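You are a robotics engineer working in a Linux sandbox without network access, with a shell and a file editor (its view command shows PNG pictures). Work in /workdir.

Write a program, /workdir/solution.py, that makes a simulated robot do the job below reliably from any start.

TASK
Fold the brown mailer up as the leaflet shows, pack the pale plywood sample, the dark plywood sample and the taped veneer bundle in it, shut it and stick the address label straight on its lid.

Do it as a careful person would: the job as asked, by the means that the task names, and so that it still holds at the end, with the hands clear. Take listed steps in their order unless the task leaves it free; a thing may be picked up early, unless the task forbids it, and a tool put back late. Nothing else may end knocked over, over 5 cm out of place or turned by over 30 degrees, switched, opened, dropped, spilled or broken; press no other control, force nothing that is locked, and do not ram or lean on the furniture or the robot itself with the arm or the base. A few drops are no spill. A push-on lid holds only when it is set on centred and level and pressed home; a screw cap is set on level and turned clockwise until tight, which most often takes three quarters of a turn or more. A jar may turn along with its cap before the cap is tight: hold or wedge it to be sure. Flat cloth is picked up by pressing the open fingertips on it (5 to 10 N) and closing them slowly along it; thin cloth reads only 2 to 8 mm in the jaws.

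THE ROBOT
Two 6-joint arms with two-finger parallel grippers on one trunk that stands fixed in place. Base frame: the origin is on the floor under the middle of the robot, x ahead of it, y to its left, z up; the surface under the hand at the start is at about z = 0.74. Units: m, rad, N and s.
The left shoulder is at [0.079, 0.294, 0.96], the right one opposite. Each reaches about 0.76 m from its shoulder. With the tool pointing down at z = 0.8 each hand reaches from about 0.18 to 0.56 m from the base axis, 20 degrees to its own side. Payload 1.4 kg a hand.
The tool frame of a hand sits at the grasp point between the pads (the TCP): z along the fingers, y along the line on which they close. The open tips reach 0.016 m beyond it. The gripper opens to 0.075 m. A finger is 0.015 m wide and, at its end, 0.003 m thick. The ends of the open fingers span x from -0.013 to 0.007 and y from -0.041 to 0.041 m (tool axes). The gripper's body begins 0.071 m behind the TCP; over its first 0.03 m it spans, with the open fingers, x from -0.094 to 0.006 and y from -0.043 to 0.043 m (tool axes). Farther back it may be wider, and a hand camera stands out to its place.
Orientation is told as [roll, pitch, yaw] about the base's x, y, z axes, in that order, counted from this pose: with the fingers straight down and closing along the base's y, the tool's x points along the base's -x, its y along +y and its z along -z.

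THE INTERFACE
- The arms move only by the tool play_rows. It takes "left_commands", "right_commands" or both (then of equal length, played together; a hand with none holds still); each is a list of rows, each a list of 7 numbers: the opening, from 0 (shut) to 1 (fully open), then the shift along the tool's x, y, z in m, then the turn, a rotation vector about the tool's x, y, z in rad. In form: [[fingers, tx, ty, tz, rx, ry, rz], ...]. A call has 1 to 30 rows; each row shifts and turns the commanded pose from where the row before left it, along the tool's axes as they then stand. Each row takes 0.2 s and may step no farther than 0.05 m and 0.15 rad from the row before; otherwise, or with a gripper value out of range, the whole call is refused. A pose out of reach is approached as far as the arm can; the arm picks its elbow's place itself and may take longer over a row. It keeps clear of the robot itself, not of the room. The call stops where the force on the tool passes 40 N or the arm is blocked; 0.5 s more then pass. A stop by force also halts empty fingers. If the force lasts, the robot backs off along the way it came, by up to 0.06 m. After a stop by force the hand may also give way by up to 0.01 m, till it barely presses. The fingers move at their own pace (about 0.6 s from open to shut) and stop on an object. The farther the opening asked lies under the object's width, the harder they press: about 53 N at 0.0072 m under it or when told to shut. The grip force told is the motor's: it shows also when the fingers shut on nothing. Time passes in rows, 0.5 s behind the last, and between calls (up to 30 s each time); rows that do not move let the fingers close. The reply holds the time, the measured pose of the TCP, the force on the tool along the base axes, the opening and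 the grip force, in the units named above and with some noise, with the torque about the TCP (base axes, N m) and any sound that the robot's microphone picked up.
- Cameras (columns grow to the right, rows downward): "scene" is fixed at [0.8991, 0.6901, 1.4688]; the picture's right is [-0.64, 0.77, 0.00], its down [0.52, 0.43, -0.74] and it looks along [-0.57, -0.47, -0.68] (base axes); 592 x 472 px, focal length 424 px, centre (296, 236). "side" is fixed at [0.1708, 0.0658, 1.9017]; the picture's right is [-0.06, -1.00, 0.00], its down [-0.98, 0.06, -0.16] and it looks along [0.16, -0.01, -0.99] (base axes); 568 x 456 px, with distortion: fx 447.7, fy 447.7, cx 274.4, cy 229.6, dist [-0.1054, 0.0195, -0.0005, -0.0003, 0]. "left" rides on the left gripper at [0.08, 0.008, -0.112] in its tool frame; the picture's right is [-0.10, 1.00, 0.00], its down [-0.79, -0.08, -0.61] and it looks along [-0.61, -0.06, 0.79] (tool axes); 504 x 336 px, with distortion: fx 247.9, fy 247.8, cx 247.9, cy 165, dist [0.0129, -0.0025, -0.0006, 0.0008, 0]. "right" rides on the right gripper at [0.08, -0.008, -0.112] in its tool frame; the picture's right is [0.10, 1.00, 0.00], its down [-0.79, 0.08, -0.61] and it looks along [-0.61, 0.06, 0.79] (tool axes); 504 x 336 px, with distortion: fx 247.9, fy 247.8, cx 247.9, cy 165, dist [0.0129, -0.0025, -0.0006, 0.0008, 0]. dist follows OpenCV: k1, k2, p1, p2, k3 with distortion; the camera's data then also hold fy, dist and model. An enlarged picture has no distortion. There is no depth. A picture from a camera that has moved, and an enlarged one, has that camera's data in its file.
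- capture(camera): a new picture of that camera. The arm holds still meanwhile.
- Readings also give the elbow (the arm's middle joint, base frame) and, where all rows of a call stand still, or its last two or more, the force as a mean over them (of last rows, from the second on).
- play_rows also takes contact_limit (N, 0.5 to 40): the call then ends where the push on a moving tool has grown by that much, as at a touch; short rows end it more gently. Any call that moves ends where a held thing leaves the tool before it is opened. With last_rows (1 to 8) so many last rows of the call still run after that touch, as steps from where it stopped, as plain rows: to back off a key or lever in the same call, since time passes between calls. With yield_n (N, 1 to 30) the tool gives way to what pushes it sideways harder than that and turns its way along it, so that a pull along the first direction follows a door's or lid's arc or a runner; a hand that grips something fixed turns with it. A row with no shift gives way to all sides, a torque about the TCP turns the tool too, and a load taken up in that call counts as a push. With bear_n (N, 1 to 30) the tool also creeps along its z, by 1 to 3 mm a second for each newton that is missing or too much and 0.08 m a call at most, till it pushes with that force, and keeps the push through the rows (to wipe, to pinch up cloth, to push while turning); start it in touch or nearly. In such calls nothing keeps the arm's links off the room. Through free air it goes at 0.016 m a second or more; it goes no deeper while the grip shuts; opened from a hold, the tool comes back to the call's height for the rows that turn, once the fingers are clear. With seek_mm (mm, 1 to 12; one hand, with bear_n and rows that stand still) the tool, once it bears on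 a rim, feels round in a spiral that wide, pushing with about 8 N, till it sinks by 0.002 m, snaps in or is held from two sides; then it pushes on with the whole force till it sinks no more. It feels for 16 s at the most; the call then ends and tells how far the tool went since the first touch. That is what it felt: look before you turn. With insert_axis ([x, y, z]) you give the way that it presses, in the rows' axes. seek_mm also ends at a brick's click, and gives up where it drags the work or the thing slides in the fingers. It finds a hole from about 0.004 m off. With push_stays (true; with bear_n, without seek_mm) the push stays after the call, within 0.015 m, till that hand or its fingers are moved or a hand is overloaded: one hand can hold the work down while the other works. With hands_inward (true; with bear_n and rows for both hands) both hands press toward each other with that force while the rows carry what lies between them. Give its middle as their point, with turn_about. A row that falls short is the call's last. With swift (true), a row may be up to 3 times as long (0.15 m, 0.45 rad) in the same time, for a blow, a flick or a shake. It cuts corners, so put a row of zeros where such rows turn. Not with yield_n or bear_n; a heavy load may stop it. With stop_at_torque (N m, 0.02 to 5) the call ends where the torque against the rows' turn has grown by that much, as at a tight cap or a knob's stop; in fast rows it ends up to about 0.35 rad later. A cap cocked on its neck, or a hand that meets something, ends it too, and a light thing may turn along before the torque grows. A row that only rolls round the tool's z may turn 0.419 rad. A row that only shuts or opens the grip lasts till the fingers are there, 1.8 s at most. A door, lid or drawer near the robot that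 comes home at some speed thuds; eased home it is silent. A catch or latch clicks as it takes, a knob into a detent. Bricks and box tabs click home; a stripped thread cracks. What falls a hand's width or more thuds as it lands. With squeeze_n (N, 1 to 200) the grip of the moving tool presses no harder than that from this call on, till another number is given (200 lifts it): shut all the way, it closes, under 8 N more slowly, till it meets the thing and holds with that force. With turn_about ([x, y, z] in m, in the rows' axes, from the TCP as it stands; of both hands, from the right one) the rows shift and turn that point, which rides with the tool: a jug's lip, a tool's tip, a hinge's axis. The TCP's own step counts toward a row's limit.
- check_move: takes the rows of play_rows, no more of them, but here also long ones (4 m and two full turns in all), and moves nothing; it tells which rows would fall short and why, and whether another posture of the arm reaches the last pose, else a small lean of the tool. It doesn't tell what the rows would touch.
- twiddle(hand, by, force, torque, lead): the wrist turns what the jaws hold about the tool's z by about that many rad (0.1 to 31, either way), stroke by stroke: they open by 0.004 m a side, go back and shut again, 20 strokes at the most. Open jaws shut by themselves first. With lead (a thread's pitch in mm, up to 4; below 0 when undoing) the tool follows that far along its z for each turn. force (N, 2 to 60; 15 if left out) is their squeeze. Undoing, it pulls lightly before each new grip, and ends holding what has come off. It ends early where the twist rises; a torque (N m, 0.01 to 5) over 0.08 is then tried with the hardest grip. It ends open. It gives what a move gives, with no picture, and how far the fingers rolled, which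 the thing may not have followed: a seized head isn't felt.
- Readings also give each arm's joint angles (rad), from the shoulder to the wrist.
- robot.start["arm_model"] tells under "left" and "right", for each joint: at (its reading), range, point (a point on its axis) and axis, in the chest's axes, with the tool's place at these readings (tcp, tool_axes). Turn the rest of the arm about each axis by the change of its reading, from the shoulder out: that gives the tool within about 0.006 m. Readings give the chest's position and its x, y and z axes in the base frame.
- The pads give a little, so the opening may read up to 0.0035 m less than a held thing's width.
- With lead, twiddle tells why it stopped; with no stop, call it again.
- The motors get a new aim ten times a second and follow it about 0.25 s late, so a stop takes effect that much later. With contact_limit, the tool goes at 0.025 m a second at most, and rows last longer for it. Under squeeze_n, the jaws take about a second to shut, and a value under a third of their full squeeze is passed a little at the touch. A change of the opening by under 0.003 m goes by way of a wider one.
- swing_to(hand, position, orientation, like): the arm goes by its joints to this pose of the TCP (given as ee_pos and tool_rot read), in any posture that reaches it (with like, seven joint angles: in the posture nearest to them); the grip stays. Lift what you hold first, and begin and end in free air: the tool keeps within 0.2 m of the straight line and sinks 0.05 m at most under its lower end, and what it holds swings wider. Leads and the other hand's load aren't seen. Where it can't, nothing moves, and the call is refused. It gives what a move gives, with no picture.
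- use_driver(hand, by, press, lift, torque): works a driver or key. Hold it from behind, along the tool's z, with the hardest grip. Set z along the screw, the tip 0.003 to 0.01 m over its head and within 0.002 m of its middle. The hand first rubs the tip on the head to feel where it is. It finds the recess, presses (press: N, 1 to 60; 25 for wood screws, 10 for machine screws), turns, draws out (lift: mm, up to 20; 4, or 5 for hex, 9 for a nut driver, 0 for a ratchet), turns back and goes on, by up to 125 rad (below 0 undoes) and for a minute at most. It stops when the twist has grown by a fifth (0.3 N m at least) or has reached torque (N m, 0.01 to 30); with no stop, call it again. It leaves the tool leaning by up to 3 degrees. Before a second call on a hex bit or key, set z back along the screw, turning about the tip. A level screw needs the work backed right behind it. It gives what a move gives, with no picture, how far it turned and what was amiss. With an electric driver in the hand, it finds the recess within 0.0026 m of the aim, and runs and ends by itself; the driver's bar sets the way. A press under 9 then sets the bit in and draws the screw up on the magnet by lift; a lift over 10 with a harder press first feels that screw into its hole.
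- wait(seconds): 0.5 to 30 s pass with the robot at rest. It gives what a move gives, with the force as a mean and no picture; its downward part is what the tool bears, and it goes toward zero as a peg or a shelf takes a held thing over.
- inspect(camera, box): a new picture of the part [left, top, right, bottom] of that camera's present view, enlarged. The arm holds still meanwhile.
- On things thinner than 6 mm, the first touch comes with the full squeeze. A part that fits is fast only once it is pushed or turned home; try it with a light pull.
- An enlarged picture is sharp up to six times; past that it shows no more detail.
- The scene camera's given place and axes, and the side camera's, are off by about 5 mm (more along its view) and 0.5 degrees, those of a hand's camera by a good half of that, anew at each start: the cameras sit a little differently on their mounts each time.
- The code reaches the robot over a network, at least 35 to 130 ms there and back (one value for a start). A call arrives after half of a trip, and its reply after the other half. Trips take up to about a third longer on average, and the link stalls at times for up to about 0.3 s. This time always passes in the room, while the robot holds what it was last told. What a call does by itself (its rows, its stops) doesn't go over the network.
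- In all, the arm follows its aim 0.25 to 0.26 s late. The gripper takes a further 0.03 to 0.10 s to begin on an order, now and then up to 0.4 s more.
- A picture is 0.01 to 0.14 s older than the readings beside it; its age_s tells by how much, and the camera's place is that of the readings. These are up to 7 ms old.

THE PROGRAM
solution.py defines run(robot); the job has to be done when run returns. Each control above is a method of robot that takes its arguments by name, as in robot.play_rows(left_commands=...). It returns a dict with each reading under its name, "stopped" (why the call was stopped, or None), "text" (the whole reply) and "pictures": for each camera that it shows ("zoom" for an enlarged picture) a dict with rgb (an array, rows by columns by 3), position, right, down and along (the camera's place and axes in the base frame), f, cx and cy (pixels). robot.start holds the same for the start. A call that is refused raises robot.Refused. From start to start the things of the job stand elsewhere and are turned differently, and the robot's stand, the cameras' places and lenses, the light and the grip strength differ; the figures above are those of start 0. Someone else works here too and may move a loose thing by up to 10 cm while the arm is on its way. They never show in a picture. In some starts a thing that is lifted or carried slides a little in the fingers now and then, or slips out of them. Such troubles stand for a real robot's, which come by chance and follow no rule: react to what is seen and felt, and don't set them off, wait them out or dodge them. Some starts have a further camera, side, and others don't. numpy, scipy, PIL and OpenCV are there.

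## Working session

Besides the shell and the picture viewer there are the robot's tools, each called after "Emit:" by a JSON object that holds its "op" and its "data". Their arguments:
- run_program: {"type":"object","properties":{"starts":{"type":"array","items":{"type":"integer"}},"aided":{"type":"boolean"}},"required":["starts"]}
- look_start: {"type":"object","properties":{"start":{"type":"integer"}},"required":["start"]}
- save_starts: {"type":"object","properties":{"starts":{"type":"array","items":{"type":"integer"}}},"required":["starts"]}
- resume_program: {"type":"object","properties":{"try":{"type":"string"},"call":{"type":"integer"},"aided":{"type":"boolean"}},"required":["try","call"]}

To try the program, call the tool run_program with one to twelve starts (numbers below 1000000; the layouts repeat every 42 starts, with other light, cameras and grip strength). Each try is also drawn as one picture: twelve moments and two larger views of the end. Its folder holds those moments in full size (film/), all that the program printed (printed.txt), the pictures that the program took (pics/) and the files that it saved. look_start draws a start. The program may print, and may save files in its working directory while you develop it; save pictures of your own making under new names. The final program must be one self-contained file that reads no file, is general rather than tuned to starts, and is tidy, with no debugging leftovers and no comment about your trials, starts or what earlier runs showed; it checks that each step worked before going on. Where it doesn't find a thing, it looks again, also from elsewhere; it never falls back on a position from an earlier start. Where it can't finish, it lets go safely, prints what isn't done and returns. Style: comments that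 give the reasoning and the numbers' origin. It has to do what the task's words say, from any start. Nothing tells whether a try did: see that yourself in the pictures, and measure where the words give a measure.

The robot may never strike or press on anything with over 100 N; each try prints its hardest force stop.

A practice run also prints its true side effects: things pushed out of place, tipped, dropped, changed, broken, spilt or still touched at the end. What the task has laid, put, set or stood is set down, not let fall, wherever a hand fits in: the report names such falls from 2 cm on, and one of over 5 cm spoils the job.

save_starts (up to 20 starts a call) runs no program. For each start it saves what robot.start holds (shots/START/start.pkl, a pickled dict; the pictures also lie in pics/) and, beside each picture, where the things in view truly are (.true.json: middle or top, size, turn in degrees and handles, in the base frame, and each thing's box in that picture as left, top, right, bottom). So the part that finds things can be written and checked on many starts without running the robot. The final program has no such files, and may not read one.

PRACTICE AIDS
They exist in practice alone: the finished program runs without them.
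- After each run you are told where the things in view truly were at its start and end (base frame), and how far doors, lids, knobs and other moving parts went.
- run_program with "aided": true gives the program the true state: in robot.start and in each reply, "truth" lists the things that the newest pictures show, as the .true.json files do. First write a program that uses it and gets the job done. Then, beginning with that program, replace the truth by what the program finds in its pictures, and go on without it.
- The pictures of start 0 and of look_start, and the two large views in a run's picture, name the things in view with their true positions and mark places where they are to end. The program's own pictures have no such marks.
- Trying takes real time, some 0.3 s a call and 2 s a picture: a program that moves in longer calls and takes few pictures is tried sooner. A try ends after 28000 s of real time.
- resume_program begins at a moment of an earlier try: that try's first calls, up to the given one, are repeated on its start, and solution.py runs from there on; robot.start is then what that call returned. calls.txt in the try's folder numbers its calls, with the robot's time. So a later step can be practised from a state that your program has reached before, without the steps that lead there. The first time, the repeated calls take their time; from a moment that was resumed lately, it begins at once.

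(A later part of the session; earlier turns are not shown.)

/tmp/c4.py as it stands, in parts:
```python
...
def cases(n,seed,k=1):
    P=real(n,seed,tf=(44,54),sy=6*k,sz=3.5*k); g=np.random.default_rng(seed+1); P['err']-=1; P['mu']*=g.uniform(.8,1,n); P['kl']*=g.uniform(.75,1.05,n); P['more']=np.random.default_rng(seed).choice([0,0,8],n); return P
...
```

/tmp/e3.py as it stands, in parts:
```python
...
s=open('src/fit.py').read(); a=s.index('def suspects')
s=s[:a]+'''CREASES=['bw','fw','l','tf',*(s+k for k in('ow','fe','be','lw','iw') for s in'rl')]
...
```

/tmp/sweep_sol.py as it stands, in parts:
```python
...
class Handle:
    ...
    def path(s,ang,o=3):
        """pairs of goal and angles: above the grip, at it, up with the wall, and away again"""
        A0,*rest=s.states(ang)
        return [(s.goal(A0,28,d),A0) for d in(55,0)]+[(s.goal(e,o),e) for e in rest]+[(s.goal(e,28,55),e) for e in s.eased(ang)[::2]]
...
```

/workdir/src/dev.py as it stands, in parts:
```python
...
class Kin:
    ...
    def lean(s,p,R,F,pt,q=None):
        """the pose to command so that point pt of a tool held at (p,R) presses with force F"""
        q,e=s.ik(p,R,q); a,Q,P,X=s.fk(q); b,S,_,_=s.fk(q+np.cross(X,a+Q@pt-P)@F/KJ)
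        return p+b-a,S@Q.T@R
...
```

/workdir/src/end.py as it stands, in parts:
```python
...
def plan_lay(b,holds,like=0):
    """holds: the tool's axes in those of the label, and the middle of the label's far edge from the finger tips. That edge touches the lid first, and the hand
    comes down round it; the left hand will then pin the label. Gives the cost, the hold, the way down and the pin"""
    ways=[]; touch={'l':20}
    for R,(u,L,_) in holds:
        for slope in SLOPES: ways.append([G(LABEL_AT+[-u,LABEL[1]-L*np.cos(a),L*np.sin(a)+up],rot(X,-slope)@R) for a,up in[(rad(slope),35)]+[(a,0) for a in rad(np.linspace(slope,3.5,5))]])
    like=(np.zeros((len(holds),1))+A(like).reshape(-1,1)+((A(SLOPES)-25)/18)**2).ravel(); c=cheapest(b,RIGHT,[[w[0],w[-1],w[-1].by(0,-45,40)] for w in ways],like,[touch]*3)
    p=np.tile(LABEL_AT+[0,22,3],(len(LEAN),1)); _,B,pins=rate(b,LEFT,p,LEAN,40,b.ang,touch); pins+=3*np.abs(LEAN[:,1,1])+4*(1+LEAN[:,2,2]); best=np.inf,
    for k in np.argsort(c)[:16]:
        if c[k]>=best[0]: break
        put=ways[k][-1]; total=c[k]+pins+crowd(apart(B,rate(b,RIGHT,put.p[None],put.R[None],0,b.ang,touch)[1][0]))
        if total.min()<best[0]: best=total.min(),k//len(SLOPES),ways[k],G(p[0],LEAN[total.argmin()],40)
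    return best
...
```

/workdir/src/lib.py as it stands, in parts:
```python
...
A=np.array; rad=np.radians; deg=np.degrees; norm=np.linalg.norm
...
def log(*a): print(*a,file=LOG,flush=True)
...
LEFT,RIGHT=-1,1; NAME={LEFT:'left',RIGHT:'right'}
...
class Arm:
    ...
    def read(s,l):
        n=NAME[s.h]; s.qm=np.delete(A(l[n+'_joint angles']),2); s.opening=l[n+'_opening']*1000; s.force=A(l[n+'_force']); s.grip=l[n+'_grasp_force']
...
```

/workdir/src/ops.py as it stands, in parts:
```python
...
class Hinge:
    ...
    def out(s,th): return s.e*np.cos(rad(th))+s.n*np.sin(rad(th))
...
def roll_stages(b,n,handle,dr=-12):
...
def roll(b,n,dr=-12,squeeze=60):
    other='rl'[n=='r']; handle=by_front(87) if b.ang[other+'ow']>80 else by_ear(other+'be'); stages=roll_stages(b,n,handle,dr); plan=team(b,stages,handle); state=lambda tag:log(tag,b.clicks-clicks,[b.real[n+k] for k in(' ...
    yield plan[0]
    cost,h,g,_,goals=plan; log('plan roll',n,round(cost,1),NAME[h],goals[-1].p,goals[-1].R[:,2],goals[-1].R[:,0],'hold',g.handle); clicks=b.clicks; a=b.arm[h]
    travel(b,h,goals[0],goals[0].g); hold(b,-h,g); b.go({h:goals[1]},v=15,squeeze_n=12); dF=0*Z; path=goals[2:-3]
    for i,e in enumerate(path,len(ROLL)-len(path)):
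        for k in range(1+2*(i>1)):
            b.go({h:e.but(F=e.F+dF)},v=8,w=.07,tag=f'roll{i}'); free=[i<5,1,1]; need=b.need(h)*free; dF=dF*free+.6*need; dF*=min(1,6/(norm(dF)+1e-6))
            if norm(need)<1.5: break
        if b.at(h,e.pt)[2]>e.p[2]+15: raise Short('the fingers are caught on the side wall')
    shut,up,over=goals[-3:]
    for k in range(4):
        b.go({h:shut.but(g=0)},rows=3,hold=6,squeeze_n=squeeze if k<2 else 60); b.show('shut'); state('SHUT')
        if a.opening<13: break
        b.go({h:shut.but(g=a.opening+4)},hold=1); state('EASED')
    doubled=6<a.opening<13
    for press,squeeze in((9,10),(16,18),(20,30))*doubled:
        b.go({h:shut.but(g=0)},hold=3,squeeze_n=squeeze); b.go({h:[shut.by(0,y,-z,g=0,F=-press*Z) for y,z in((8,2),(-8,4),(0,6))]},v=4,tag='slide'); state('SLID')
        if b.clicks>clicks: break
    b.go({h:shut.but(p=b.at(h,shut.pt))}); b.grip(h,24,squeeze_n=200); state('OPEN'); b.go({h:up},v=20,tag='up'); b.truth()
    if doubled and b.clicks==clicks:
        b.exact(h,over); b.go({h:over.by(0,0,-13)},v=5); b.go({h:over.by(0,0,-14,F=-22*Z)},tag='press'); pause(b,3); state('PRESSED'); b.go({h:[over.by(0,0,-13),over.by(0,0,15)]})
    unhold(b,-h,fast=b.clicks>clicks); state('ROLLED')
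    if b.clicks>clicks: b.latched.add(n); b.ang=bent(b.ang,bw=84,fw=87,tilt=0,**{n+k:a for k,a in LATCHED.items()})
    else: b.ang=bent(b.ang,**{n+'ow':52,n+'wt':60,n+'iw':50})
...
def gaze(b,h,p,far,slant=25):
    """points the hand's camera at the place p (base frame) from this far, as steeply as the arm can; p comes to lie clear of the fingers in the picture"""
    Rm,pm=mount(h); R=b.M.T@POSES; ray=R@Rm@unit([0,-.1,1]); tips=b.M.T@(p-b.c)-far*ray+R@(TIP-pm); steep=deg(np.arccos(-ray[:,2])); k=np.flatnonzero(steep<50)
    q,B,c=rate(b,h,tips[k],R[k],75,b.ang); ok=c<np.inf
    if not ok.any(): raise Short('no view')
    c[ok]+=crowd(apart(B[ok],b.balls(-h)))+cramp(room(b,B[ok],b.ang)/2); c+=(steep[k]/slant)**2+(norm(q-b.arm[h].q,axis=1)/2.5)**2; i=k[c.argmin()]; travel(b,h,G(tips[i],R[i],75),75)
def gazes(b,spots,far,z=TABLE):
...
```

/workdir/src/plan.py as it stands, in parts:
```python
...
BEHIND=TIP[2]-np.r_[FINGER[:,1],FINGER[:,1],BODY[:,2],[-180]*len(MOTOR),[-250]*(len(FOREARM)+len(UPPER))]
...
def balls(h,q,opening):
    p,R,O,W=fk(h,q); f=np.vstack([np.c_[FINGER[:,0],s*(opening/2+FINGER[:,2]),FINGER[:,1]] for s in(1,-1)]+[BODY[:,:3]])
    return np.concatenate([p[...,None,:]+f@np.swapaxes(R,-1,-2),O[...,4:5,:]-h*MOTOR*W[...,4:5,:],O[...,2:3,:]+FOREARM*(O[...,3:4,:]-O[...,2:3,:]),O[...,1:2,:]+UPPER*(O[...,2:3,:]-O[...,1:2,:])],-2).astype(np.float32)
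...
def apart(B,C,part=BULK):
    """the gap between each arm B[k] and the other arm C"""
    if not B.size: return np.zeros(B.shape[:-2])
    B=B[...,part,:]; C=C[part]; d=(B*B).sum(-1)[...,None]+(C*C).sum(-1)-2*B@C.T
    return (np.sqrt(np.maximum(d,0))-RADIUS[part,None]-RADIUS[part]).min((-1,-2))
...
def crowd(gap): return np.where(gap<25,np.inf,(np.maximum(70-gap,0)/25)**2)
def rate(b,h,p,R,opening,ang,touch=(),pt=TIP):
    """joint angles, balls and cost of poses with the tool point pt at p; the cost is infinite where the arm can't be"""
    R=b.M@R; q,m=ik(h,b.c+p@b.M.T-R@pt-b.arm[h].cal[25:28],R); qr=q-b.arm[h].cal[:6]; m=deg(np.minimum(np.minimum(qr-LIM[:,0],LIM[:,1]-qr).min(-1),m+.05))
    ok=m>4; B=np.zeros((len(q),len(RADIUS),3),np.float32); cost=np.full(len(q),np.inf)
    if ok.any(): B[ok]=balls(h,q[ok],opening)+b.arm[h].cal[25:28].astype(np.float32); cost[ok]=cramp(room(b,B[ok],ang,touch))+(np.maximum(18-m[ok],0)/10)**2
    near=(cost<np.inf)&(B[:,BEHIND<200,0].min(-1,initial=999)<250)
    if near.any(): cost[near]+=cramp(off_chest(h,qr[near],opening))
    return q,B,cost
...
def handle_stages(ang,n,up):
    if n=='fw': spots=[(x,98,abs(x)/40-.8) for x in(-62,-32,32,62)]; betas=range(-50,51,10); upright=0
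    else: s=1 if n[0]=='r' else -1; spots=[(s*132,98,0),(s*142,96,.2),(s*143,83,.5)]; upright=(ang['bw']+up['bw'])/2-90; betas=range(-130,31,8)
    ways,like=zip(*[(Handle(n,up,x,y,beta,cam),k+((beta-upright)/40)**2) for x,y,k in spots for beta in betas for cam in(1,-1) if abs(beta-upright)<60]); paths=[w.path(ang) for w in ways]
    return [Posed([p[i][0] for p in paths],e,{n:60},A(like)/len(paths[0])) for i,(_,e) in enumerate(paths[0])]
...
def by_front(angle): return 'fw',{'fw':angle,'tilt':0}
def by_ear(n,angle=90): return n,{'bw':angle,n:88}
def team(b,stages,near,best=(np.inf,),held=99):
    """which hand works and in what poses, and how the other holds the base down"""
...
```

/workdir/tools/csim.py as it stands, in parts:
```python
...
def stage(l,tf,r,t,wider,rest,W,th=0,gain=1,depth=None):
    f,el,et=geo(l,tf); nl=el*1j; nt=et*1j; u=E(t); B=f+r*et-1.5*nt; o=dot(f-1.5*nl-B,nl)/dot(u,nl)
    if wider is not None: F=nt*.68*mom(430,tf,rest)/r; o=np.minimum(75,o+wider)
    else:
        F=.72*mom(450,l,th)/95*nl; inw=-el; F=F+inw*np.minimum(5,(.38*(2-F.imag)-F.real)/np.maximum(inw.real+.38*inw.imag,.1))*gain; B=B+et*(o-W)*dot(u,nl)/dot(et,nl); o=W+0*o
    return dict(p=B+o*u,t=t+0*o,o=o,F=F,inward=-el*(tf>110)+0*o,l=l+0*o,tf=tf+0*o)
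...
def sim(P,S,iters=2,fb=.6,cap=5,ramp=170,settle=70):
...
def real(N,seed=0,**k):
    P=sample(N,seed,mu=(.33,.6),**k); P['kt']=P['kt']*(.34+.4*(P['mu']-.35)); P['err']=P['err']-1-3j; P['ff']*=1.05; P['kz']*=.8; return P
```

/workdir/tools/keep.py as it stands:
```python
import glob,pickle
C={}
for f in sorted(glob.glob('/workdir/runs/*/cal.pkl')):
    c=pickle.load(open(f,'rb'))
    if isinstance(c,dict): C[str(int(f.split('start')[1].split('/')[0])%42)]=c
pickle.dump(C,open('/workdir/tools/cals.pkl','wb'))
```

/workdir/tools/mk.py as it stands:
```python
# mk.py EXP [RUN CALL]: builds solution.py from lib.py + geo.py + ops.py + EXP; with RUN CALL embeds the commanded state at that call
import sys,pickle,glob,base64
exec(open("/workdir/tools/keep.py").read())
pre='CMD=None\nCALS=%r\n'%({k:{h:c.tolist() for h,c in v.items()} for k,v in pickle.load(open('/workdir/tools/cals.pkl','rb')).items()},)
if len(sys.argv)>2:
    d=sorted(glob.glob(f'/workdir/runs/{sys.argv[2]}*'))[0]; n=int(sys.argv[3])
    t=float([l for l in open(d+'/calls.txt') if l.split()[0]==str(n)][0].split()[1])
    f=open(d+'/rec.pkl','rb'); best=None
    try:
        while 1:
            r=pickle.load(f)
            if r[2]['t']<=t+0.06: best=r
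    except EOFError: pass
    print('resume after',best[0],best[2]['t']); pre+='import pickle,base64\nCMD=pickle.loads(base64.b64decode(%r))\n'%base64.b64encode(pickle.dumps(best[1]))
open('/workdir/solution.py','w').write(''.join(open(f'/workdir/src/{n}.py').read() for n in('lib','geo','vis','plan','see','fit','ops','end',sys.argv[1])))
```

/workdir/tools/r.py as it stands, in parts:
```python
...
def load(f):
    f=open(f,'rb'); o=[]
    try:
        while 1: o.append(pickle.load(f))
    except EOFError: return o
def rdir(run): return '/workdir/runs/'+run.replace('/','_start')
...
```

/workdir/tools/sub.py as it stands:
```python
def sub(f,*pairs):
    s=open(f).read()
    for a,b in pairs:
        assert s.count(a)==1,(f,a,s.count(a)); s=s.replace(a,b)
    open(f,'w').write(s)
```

```bash
cd /workdir; export OMP_NUM_THREADS=1; cat > /tmp/e.py <<'E'
exec(open('tools/sub.py').read())
sub('src/plan.py',("betas=range(-130,31,8)","betas=range(-130,31,5)"))
sub('src/ops.py',("""    other='rl'[n=='r']; handle=by_front(87) if b.ang[other+'ow']>80 else by_ear(other+'be'); stages=roll_stages(b,n,handle,dr); plan=team(b,stages,handle); state=lambda tag:log(tag,b.clicks-clicks,[b.real[n+k] for k in('ow','wt','iw')],b.real['bw'],b.real['fw'],a.opening)
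    yield plan[0]
""","""    other='rl'[n=='r']; state=lambda tag:log(tag,b.clicks-clicks,[b.real[n+k] for k in('ow','wt','iw')],b.real['bw'],b.real['fw'],a.opening)
    for handle,toll in[(by_front(87),0)] if b.ang[other+'ow']>80 else[(by_ear(other+'be',90),0),(by_ear(other+'be',87),12)]:
        plan=team(b,roll_stages(b,n,handle,dr),handle)
        if len(plan)>1: break
    yield plan[0]+toll
"""),
("c[ok]+=crowd(apart(B[ok],b.balls(-h)))+","c[ok]+=crowd(apart(B[ok],b.balls(-h))-30)+"))
sub('src/end.py',("put=ways[k][-1]; total=c[k]+pins+crowd(apart(B,rate(b,RIGHT,put.p[None],put.R[None],0,b.ang,touch)[1][0]))",
"put=ways[k][-1]; total=c[k]+pins+crowd(np.min([apart(B,e) for e in rate(b,RIGHT,put.p-[[0,0,0],[0,40,-4]],A([put.R]*2),0,b.ang,touch)[1]],0)-10)"))
E
python3 /tmp/e.py; python3 tools/mk.py x20; cat > /tmp/p2.py <<'E'
exec(open('/workdir/tools/r.py').read())
import glob
for s in(282,284,287,288,289):
    R=load(rdir(f'070/{s}')+'/rec.pkl'); out=[]
    for tag,stt,last in R:
        if tag in('hover','hold','off') or 'out of reach' in last['text']:
            if last['t']>R[-1][2]['t']-150:
                B=[balls(h,stt[h]['qc'],stt[h]['g']) for h in NAME]; out.append(f"{tag}{'!'*('out of reach' in last['text'])}:{apart(B[0][None],B[1])[0]:.0f}/{apart(B[0][None],B[1],BEHIND>15)[0]:.0f}")
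    print(s,*out)
E
python3 /tmp/p2.py; (FROM=070 SHOW=FAIL,RETRY,END,cost timeout 550 python3 tools/mock.py 277 | tr '\n' ';' )
```

```text
282 off:376/376 hover:95/95 !:12/12 !:-17/-17 hover:96/95 hold:18/15 off:25/25 off:104/104
284 off:267/264 hover:128/128 hold:35/28 off:28/28 off:135/135
287 off:335/335 hover:184/176 hold:8/-5 off:31/25 off:192/180
288 off:249/245 hover:98/89 hold:30/22 off!:3/3 !:-12/-12
289 off:287/287 hover:310/306 hold:25/25 off:55/55 off:311/311
start 277 time 1127 cpu 192;cost fw inf;cost fw 3.8;cost fw 8.7;cost rbe 1.4;cost lbe inf;cost lbe 0.7;cost lbe inf;cost lbe 25.5;cost lbe 21.2;cost lbe inf;cost lbe 19.3;cost lfe 1.3;cost rfe 3.1;cost low 0.8;cost row inf;cost row 1.2;cost low inf;cost row 18.3;cost low 5.0;cost first 0.8;cost second 0.9;cost third 6.0;cost rlw 1.6;cost llw 2.0;cost tf 1.8;cost l inf;cost l 3.0;cost label 0;END None [1, 1, 1, 1, 3, 1, 1, 1, 1, 1, 1, 1, 1, 1, 1, 1, 1, 1, 1] 191;;
```

```bash
cd /workdir; cat > /tmp/c6.py <<'E'
import sys; sys.path.insert(0,'/workdir/tools'); sys.path.insert(0,'/tmp')
from c4 import *
def des(P,a=.7,b=.5,t8=8,tmax=60):
    th=P['sl']; rest=np.minimum(P['stf'],58); lean=lambda l:np.minimum(tmax,np.maximum(0,np.maximum(l-25,th-t8)))+P['more']; S=[]
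    for back in(30,8): s=stage(th,rest,34,lean(0),24,rest,42); s['p']=s['p']+back*1j*E(s['t']); s['F']*=0; s['fb']=0; S.append(s)
    for l,f,r,w in((8,65,47.5,15),(12,85,50,12),(12,112,43,9),(22,116,42,None),(35,117,42,None),(46,117,42,None),(57,117,42,None),(67,117,42,None),(72,112,42,None)):
        l=np.minimum(72,np.maximum(l,th+l*(a if w else b))+.35*(50-rest)*(w is not None)); s=stage(l,f,r,lean(l),w,rest,42,th=th*TH); s['fb']=.3; S.append(s)
    return S
for TH,k in((0,{}),(1,{}),(1,dict(a=1,b=.6)),(1,dict(t8=20))):
    o=[]
    for l0 in(0,10,20,30,40,50):
        P=cases(300,7); P['l']+=l0; P['sl']+=l0; out,edge=sim(P,des(P,**k),iters=1,ramp=170,settle=70); o.append(f"{l0}:{np.mean(edge>-55):.2f}(y{np.median(out[-1]['yb']):.0f})")
    print(TH,k,*o)
E
OMP_NUM_THREADS=1 python3 /tmp/c6.py
```

```text
0 {} 0:0.98(y0) 10:0.94(y1) 20:0.42(y16) 30:0.01(y28) 40:0.00(y34) 50:0.00(y37)
1 {} 0:0.98(y0) 10:0.94(y1) 20:0.40(y16) 30:0.01(y29) 40:0.00(y34) 50:0.00(y37)
1 {'a': 1, 'b': 0.6} 0:0.98(y0) 10:0.90(y2) 20:0.36(y18) 30:0.01(y29) 40:0.00(y34) 50:0.00(y37)
1 {'t8': 20} 0:0.98(y0) 10:0.95(y1) 20:0.41(y17) 30:0.00(y30) 40:0.00(y35) 50:0.00(y38)
```

```bash
cd /workdir; ls; ls src tools; wc src/*.py solution.py; ps aux | grep -E "mock|sweep" | head
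```

```text
pics
runs
shots
solution.py
src
start0
tools
view
src:
dev.py
end.py
end_v1.py
end_v2.py
end_v3.py
end_v4.py
end_v5.py
end_v6.py
fit.py
geo.py
kin.py
lib.py
lib_v1.py
lib_v3.py
ops.py
ops_v1.py
ops_v10.py
ops_v11.py
ops_v2.py
ops_v3.py
ops_v4.py
ops_v5.py
ops_v6.py
ops_v7.py
ops_v8.py
ops_v9.py
plan.py
plan_v1.py
plan_v2.py
see.py
vis.py
x0.py
x1.py
x10.py
x11.py
x12.py
x13.py
x14.py
x15.py
x16.py
x17.py
x18.py
x19.py
x2.py
x20.py
x3.py
x4.py
x5.py
x6.py
x7.py
x8.py
x9.py
xc.py
xt.py

tools:
brief.sh
cal.py
cal2.py
cal3.py
cals.pkl
csim.py
design.py
dry.py
fb.py
fing.py
keep.py
last.sh
lay.py
layouts.pkl
looks.py
maps.py
mk.py
mock.py
o.py
off.py
parts.py
pl.py
plan.py
pnp.pkl
poses.npy
r.py
rec.py
refit.py
s58.py
ser.py
sub.py
summ.py
sweep.sh
t1.py
tab.py
truths.pkl
vz.py
   115    491   6778 src/dev.py
   158    896  12401 src/end.py
    91    421   6699 src/end_v1.py
    97    453   7397 src/end_v2.py
   115    571   8736 src/end_v3.py
   119    600   9134 src/end_v4.py
   134    755  10803 src/end_v5.py
   158    876  12256 src/end_v6.py
   124    710   9923 src/fit.py
    31    107   1953 src/geo.py
    26    107   1487 src/kin.py
   205    985  14329 src/lib.py
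   126    553   8105 src/lib_v1.py
   170    754  11575 src/lib_v3.py
   390   2175  31473 src/ops.py
    30    157   2249 src/ops_v1.py
   376   2042  29741 src/ops_v10.py
   383   2116  30568 src/ops_v11.py
   100    452   8284 src/ops_v2.py
   108    478   8503 src/ops_v3.py
   237   1143  18784 src/ops_v4.py
   253   1227  20424 src/ops_v5.py
   273   1298  20633 src/ops_v6.py
   299   1475  22682 src/ops_v7.py
   356   1884  27437 src/ops_v8.py
   366   1965  28645 src/ops_v9.py
   181   1061  14010 src/plan.py
   151    877  11972 src/plan_v1.py
   175   1021  13463 src/plan_v2.py
    87    471   7451 src/see.py
   123    586   9587 src/vis.py
    47    141   2812 src/x0.py
    41    108   2542 src/x1.py
    54    215   3196 src/x10.py
    51    245   3349 src/x11.py
    23    111   1651 src/x12.py
    60    261   3679 src/x13.py
   106    583   7858 src/x14.py
   113    680   8477 src/x15.py
   115    716   8849 src/x16.py
   136    861  10668 src/x17.py
   138    875  10797 src/x18.py
   137    877  10706 src/x19.py
    19     48   1232 src/x2.py
   144    895  10951 src/x20.py
    21     48   1354 src/x3.py
    22     63    975 src/x4.py
    21     70    785 src/x5.py
    18     58   1469 src/x6.py
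    47    175   2526 src/x7.py
    50    179   2641 src/x8.py
    52    196   2941 src/x9.py
    15    320   2602 src/xc.py
    12     44    656 src/xt.py
  1443   7886 112078 solution.py
  8442  44362 642276 total
agent     5802  0.0  0.0   4320  2616 ?        S    15:42   0:00 grep -E mock|sweep
```

```bash
cd /workdir; cat src/x20.py; cat tools/mk.py; cat tools/sweep.sh; cat tools/brief.sh
```

```text
LK=open('fits.pkl','wb')
def survey(b):
    """finds the blank, learns the arms' errors from it, and maps the table"""
    b.set(400,0,-90); b.joints({h:AWAY for h in NAME},75); views=[snap(b,c) for c in b.fixed]; pose,score,n=find_flat(views); b.set(*pose); log('POSE',pose,round(score,2),n)
    if score<.4: raise Short('the flat mailer was not found')
    for c,v in zip(b.fixed,views): b.fixed[c]=sight(v,pose,np.diag(1/v.spread**2),16)[0]; v.R,v.p=v.moved(b.fixed[c])
    b.blocks['far']=Block([840,0,880],0,[300,900,140])
    for h,a in b.arm.items():
        own=[]; good=0
        for q in(*LOOKS,WATCH): b.joints({h:q}); own.append(snap(b,NAME[h])); good+=learn(a,own[-1],pose)
        for spot in[(0,0),(0,180),(-140,0),(140,0),(0,-60)]:
            if good>8: break
            try: alone(b,h); gaze(b,h,b.c+b.M@[*spot,0],300)
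            except Short: continue
            own.append(snap(b,NAME[h])); good+=learn(a,own[-1],pose)
        for v in own: v.R,v.p=true_camera(h,v.q,v.play,a.cal)
        b.joints({h:AWAY}); views+=own+list(gazes(b,[(400,-430*h),(520,-330*h)],430)); b.joints({h:AWAY}); log('LEARNT',good,len(own))
    del b.blocks['far']; found=find_samples(views,footprint(b,5)); label,score=find_label(views); log('FOUND',found,label,score)
    if len(found)<3 or score<1:
        views+=gazes(b,[(x,y) for y in(520,300,-300,-520) for x in(280,560)],380); b.joints({h:AWAY for h in NAME}); found=find_samples(views,footprint(b,5)); label,score=find_label(views); log('FOUND',found,label,score)
    if len(found)<3 or score<1: raise Short('the samples and the label were not all found')
    for n,(p,_) in zip(SAMPLES,found): note(b,n,p)
    note_label(b,label); known=footprint(b,12)|np.any([k.away(GRID*[1,1,0]+k.c*Z)<(45 if n=='feeder' else 20) for n,k in b.blocks.items()],0); b.blocks['clutter']=Clutter(views,known); park(b)
def note_label(b,pose):
    c=A([*pose[:2],LABEL_Z]); b.things['label']=A(pose); b.blocks['label']=Block(c,pose[2],[45,57,10]); b.blocks['feeder']=Block([*(c+38*rot(Z,pose[2])@Y)[:2],777],pose[2],[72,71,44])
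def retreat(b):
    """after a step has gone wrong, each hand near the mailer stops pressing, lets go and draws back along its fingers"""
    for h in NAME:
        if norm(b.at(h)[:2])>300 or b.at(h)[2]>260: continue
        a=b.arm[h]; g=b.goal(h).but(p=b.at(h),F=0*Z,g=min(75,a.opening+14*(a.opening>1 or b.laid))); g.g*=not(b.label and h==RIGHT)
        for e,k in((g,dict(squeeze_n=200)),(backed(b,h,g,70),dict(v=20))):
            try: b.go({h:e},**k)
            except Short: pass
    b.held={}
    for h in in_turn(b):
        try: park(b,h)
        except Short: a=b.arm[h]; a.qm=WATCH.copy(); a.rest(); b.anchor(h)
def look(b):
    """brings the mailer's pose and angles up to date. If they don't fit the pictures, it takes wider ones, and more from above"""
    b.ang=settled(A([0,0,0,*map(b.ang.get,UNKNOWNS[3:])]),b.latched); shut=b.ang['l']>75; locked=[s+k for s in b.latched for k in LATCHED]+['rlw','llw']*int(shut)
    likely=[n for n in CREASES if abs(b.ang[n]-b.known[n])>5 and n not in locked]; guess=A([*b.c[:2],b.yaw,*map(b.ang.get,UNKNOWNS[3:])]); state=guess
    for margin,above,enough in((45,'side' not in b.fixed,.85),(220,False,2),(70,True,.78),(70,True,.75)):
        part=(b.c+outline_of(b.ang)[::4,None]@b.M.T+margin*BOTH_WAYS).reshape(-1,3); views=[snap(b,c,part) for c in(*b.fixed,'left','right')]
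        for h in NAME if above else():
            try: alone(b,h); gaze(b,h,b.c+40*Z,380); views+=[snap(b,c,part) for c in(NAME[h],'scene')]
            except Short: pass
        if above: park(b)
        for v in views: prepare(v,[k for n,k in b.blocks.items() if n in SAMPLES],b.blocks['clutter'])
        state,share=fit_mailer(views,state,likely,locked); b.set(*state[:3]); b.ang=settled(state,b.latched); record(b,views,guess,share,likely,locked)
        if share>enough: b.known=dict(b.ang); return
    raise Short('the mailer is not recognised')
def record(b,views,guess,share,likely,locked):
    o=''
    if 'brown mailer' in b.th:
        m=b.th['brown mailer']; o=f" err{A([*(b.c[:2]-A(m['centre'][:2])*1000),(b.yaw-m['yaw']+180)%360-180])} "+' '.join(f'{k}{b.ang[k]-a:+.0f}' for k,a in b.real.items() if abs(b.ang[k]-a)>4 and k not in locked)
    log('ANG',b.last['t'],f'q{share:.2f}',A([*b.c[:2],b.yaw]).round(),' '.join(f'{k}={v:.0f}' for k,v in b.ang.items() if abs(v)>2 and k not in locked),o)
    pickle.dump(dict(t=b.last['t'],views=[dict(pic={**v.pic,'rgb':cv2.imencode('.png',v.pic['rgb'])[1]},R=v.R,p=v.p,spread=v.spread,open=cv2.imencode('.png',v.open)[1]) for v in views],guess=guess,likely=likely,locked=locked,pose=(*b.c[:2],b.yaw),ang=b.ang,real=b.real,th=b.th,packed=b.packed,things=b.things,clutter=b.blocks['clutter'].gap.astype(np.float16),table=b.blocks['clutter'].table),LK); LK.flush()
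def swept(b,way,grow):
    """the cells that the mailer passes over on this way, and those within grow of where it ends"""
    return np.any([footprint(moved(b,p),22) for p in way]+[footprint(moved(b,way[-1]),grow)],0)
def lying_in(b,cells): return [n for n in SAMPLES if n not in b.packed and cells[b.blocks[n].away(GRID+(TABLE+9)*Z)==0].any()]
def spare_places(b,n,used):
    """free places on the table for sample n, on its own side and off the cells in used"""
    gap=np.minimum(cv2.distanceTransform((~used).astype(np.uint8),cv2.DIST_L2,5),cv2.distanceTransform(b.blocks['clutter'].table&~footprint(b,15),cv2.DIST_L2,5)-2)*CELL
    side=np.sign(b.things[n][1]-b.c[1]); cells=GRID[::4,::4].reshape(-1,3)+(TABLE+9)*Z; free=np.min([lookup(gap,cells)]+[k.away(cells)-22 for m,k in b.blocks.items() if m!=n],0)
    cost=np.where((free>52)&(cells[:,1]*side>0),norm((cells[:,:2]-[380,side*450])/[100,110],axis=1)**2+(np.maximum(75-free,0)/20)**2,np.inf)
    return [((*cells[i,:2],yaw),0,cost[i]) for i in np.argsort(cost)[:8] if cost[i]<8 for yaw in(0,60,120)]
def plan_step(b,op,parts):
    """the cheapest of these parts of a step: its cost, its name and the work, ready to be done"""
    works={n:op(b,n) for n in parts}; cost,n=min((next(w),n) for n,w in works.items()); return cost,n,works[n]
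def restage(b,op,parts,good,cost):
    """slides the mailer to where the arms can do a step better, after setting aside the samples in the way; False if there's no such place"""
    best=min(cost-2,30),None; began=time.process_time()
    for way in routes(b):
        if time.process_time()-began>(60 if best[1] is None and cost==np.inf else 20): break
        used=swept(b,way,75); aside=lying_in(b,used)*(op is not pack) or lying_in(b,swept(b,way,22)); c=moved(b,way[-1]); c.blocks={n:k for n,k in b.blocks.items() if n not in aside}
        if(len(way)==1 and not aside)or not all(spare_places(b,n,used) for n in aside): continue
        there=plan_step(c,op,parts)[0]; log('  there',way[-1],aside,round(there,1))
        if there<best[0]: best=there,way,used,aside
        if there<good: break
    if best[1] is None: return False
    _,way,used,aside=best
    for n in sorted(aside,key=lambda n:-abs(b.things[n][1])): transfer(b,n,spare_places(b,n,used))
    for _ in range(3):
        park(b)
        if len(way)>1: way=slide(b,way); park(b)
        look(b)
        if len(way)<3 or np.abs(way[0]-[*b.c[:2],b.yaw]).max()>20: break
        way[0]=*b.c[:2],b.yaw
    return True
def perform(b,op,parts,good,elsewhere):
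    if elsewhere and op is not label: restage(b,op,parts,good,np.inf)
    for moves in range(5):
        cost,n,work=plan_step(b,op,parts); log('cost',n,round(cost,1))
        if cost<good or moves==4 or op is label or not restage(b,op,parts,good,cost): break
    if cost==np.inf: raise Short('the arms find no way')
    next(work,None)
def posed(b,**k): c=copy.copy(b); c.ang=bent(b.ang,**k); return c
def front_wall(b,n):
    work=push(b,(front_pushes(b,g) for g in(144,140,136)),near_hinge,most=9,dwell=10); yield next(work)
    next(work,None); b.pushes+=1
def back_ear(b,n): return push(b,[flat_ear_pushes(posed(b,fw=100),n)],by_front(100),18,3,dwell=8,lift=34)
def front_ear(b,n): return push(b,[ear_pushes(posed(b,fw=87),n,136)],by_front(87),20,3,dwell=8)
def wing(b,n): return push(b,[wing_pushes(b,n)],by_front(88),16,4,dwell=12)
def tuck(b,n): return twist(b,'tf',tuck_ways(),[[{'tf':g,'l':-8},{'l':0,'tf':.6*g-3}] for g in(95,88,80)],press=3)
def pack(b,n):
    low=[np.sign(x) for x,_,z in b.packed.values() if z<10]; slots=[(30*s,3,0) for s in(1,-1) if s not in low]
    if len(low)==len(b.packed): slots+=[(30*s,21,3) for s in low]+[(0,21,0)]*(len(low)==2)
    places=[(b.world(x,8,90),z,c) for x,z,c in slots]; cost=plan_transfer(b,n,places)[0]; awkward=cost>12 and min(c.min() for _,c in takes(b,n).values())>1; yield 11 if awkward else min(cost,29)
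    if awkward or cost==np.inf: return transfer(b,n,spare_places(b,n,footprint(b,90)))
    b.packed[n]=transfer(b,n,places); del b.blocks[n]
def shut(b,n):
    """the shut mailer can't be slid any more, so it has to stand well for the label too"""
    c=posed(b,l=90,tf=90); work=close(b); cost=plan_label(c)[0]; yield cost if cost==np.inf else max(next(work),cost/2)
    next(work,None)
def label(b,n):
    yield 0
    stick(b)
def under(**least): return lambda b:[n for n in least if b.ang[n]<least[n]]
STEPS=[('crease the front wall',under(fw=14),lambda b,n:raise_by_ear(b,n,10),6),
       ('raise the front wall',lambda b:['fw']*(b.ang['fw']<(79 if b.pushes<2 else 66)),front_wall,12),
       ('fold the back ears',under(rbe=68,lbe=68),back_ear,4.5),
       ('raise the back wall',lambda b:['rbe','lbe']*(b.ang['bw']<36),lambda b,n:erect(b,n),13),
       ('fold the front ears',under(rfe=66,lfe=66),front_ear,6),
       ('raise the sides',under(row=15,low=15),lambda b,n:raise_flap(b,n[0]),5),
       ('roll the sides in',lambda b:[n+'ow' for n in'rl' if n not in b.latched],lambda b,n:roll(b,n[0]),6.5),
       ('pack the samples',lambda b:[n for n in SAMPLES if n not in b.packed],pack,12),
       ('fold the wings',lambda b:under(rlw=91,llw=91)(b)*(b.ang['l']<50),wing,8),
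       ('fold the tuck flap',under(tf=38),tuck,9),
       ('shut the lid',lambda b:['l']*int(b.ang['bw']+b.ang['l']<170),shut,7),
       ('stick the label',lambda b:['label']*(b.askew is None),label,99)]
def run(robot):
    b=Rig(robot); tries={}; failed=None
    try: survey(b); look(b)
    except Short as e: return log('FAIL',e)
    while time.process_time()<900:
        name,parts,op,good=next(((name,todo(b),op,good) for name,todo,op,good in STEPS if todo(b)),[None]*4); key=name,len(parts or'')
        if name is None or tries.get(key)==4: break
        tries[key]=tries.get(key,0)+1; log('STEP',name,b.last['t'])
        try: perform(b,op,parts,good,failed==key); failed=None; park(b)
        except Short as e: log('RETRY',e); failed=key if isinstance(e,Blocked) or tries[key]>1 else None; retreat(b)
        try: look(b)
        except Short as e: return log('FAIL',e)
    log('FAIL' if name else'END',name,list(tries.values()),round(time.process_time()))
# mk.py EXP [RUN CALL]: builds solution.py from lib.py + geo.py + ops.py + EXP; with RUN CALL embeds the commanded state at that call
import sys,pickle,glob,base64
exec(open("/workdir/tools/keep.py").read())
pre='CMD=None\nCALS=%r\n'%({k:{h:c.tolist() for h,c in v.items()} for k,v in pickle.load(open('/workdir/tools/cals.pkl','rb')).items()},)
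if len(sys.argv)>2:
    d=sorted(glob.glob(f'/workdir/runs/{sys.argv[2]}*'))[0]; n=int(sys.argv[3])
    t=float([l for l in open(d+'/calls.txt') if l.split()[0]==str(n)][0].split()[1])
    f=open(d+'/rec.pkl','rb'); best=None
    try:
        while 1:
            r=pickle.load(f)
            if r[2]['t']<=t+0.06: best=r
    except EOFError: pass
    print('resume after',best[0],best[2]['t']); pre+='import pickle,base64\nCMD=pickle.loads(base64.b64decode(%r))\n'%base64.b64encode(pickle.dumps(best[1]))
open('/workdir/solution.py','w').write(''.join(open(f'/workdir/src/{n}.py').read() for n in('lib','geo','vis','plan','see','fit','ops','end',sys.argv[1])))
#!/bin/bash
# mock of many layouts in the background: sweep.sh JOBS layouts...
export OMP_NUM_THREADS=1 SOL=/tmp/sweep_sol.py SHOW=FAIL,RETRY,END; cp /workdir/solution.py $SOL; J=$1; shift; mkdir -p /tmp/sweep
printf "%s\n" "$@" | xargs -P $J -I{} sh -c 'nice -n 19 python3 /workdir/tools/mock.py {} > /tmp/sweep/{}.txt 2>&1'
#!/bin/bash
# brief.sh RUN: one line per step
for d in /workdir/runs/$1_start${2:-*}; do echo "== $(basename $d)"; grep -E "^(STEP|ANG|RETRY|FAIL|END|LEARNT|cost|plan (haul|carry|rake)|transfer|   !!)" $d/log.txt | python3 -c "
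import sys,re
old={}; o=''; pp=None
for l in sys.stdin:
    l=l.rstrip()
    if l.startswith('STEP'): print(o,end=' | ' if len(o)<45 else '\n'); o=l.split()[-2][:5].upper()+':'
    elif l.startswith('ANG'):
        l,_,err=l.partition(' err'); a={k:int(v) for k,v in re.findall(r'(\w+)=(-?\d+)',l)}; p=[int(x) for x in l[l.index('[')+1:l.index(']')].replace('.',' ').split()]; d={k:a.get(k,0) for k in {*a,*old} if abs(a.get(k,0)-old.get(k,0))>6 and(k in a or abs(old[k])<60)}; old.update(d); q=float(l.split()[2][1:])
        if not pp or max(abs(x-y) for x,y in zip(p,pp))>5: o+=' '+str(p).replace(' ','')
        pp=p; o+=' '+' '.join(f'{k}{v}' for k,v in sorted(d.items()))+f' q{q}'*(q<.85)
    elif l.startswith('cost'): o+=' '+l.split()[1][:3]+'='+l.split()[2].split('.')[0]
    elif l.startswith('LEARNT'): o+=' cal'+'/'.join(l.split()[1:])
    elif l.startswith('plan'): o+=' '+l.split()[1]
    elif l.startswith('transfer'): o+=' T'+l.split()[1][0]
    elif l.startswith('   !!'): o+=' !'+('slip' if 'left the tool' in l else 'FORCE' if 'force on' in l else 'reach' if 'out of reach' in l else 'click' if 'click' in l else 'thud' if 'thud' in l else l[5:60])
    else: o+=' '+l[:70]
print(o)"; done
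```

```bash
cd /workdir; python3 tools/mk.py x20; cp solution.py /workdir/src/built_x20.py; nohup tools/sweep.sh 1 0 1 2 3 4 5 6 7 8 9 10 11 12 13 14 15 16 17 19 20 21 22 23 24 27 30 32 35 36 37 >/dev/null 2>&1 &
```

```text
(no output)
```

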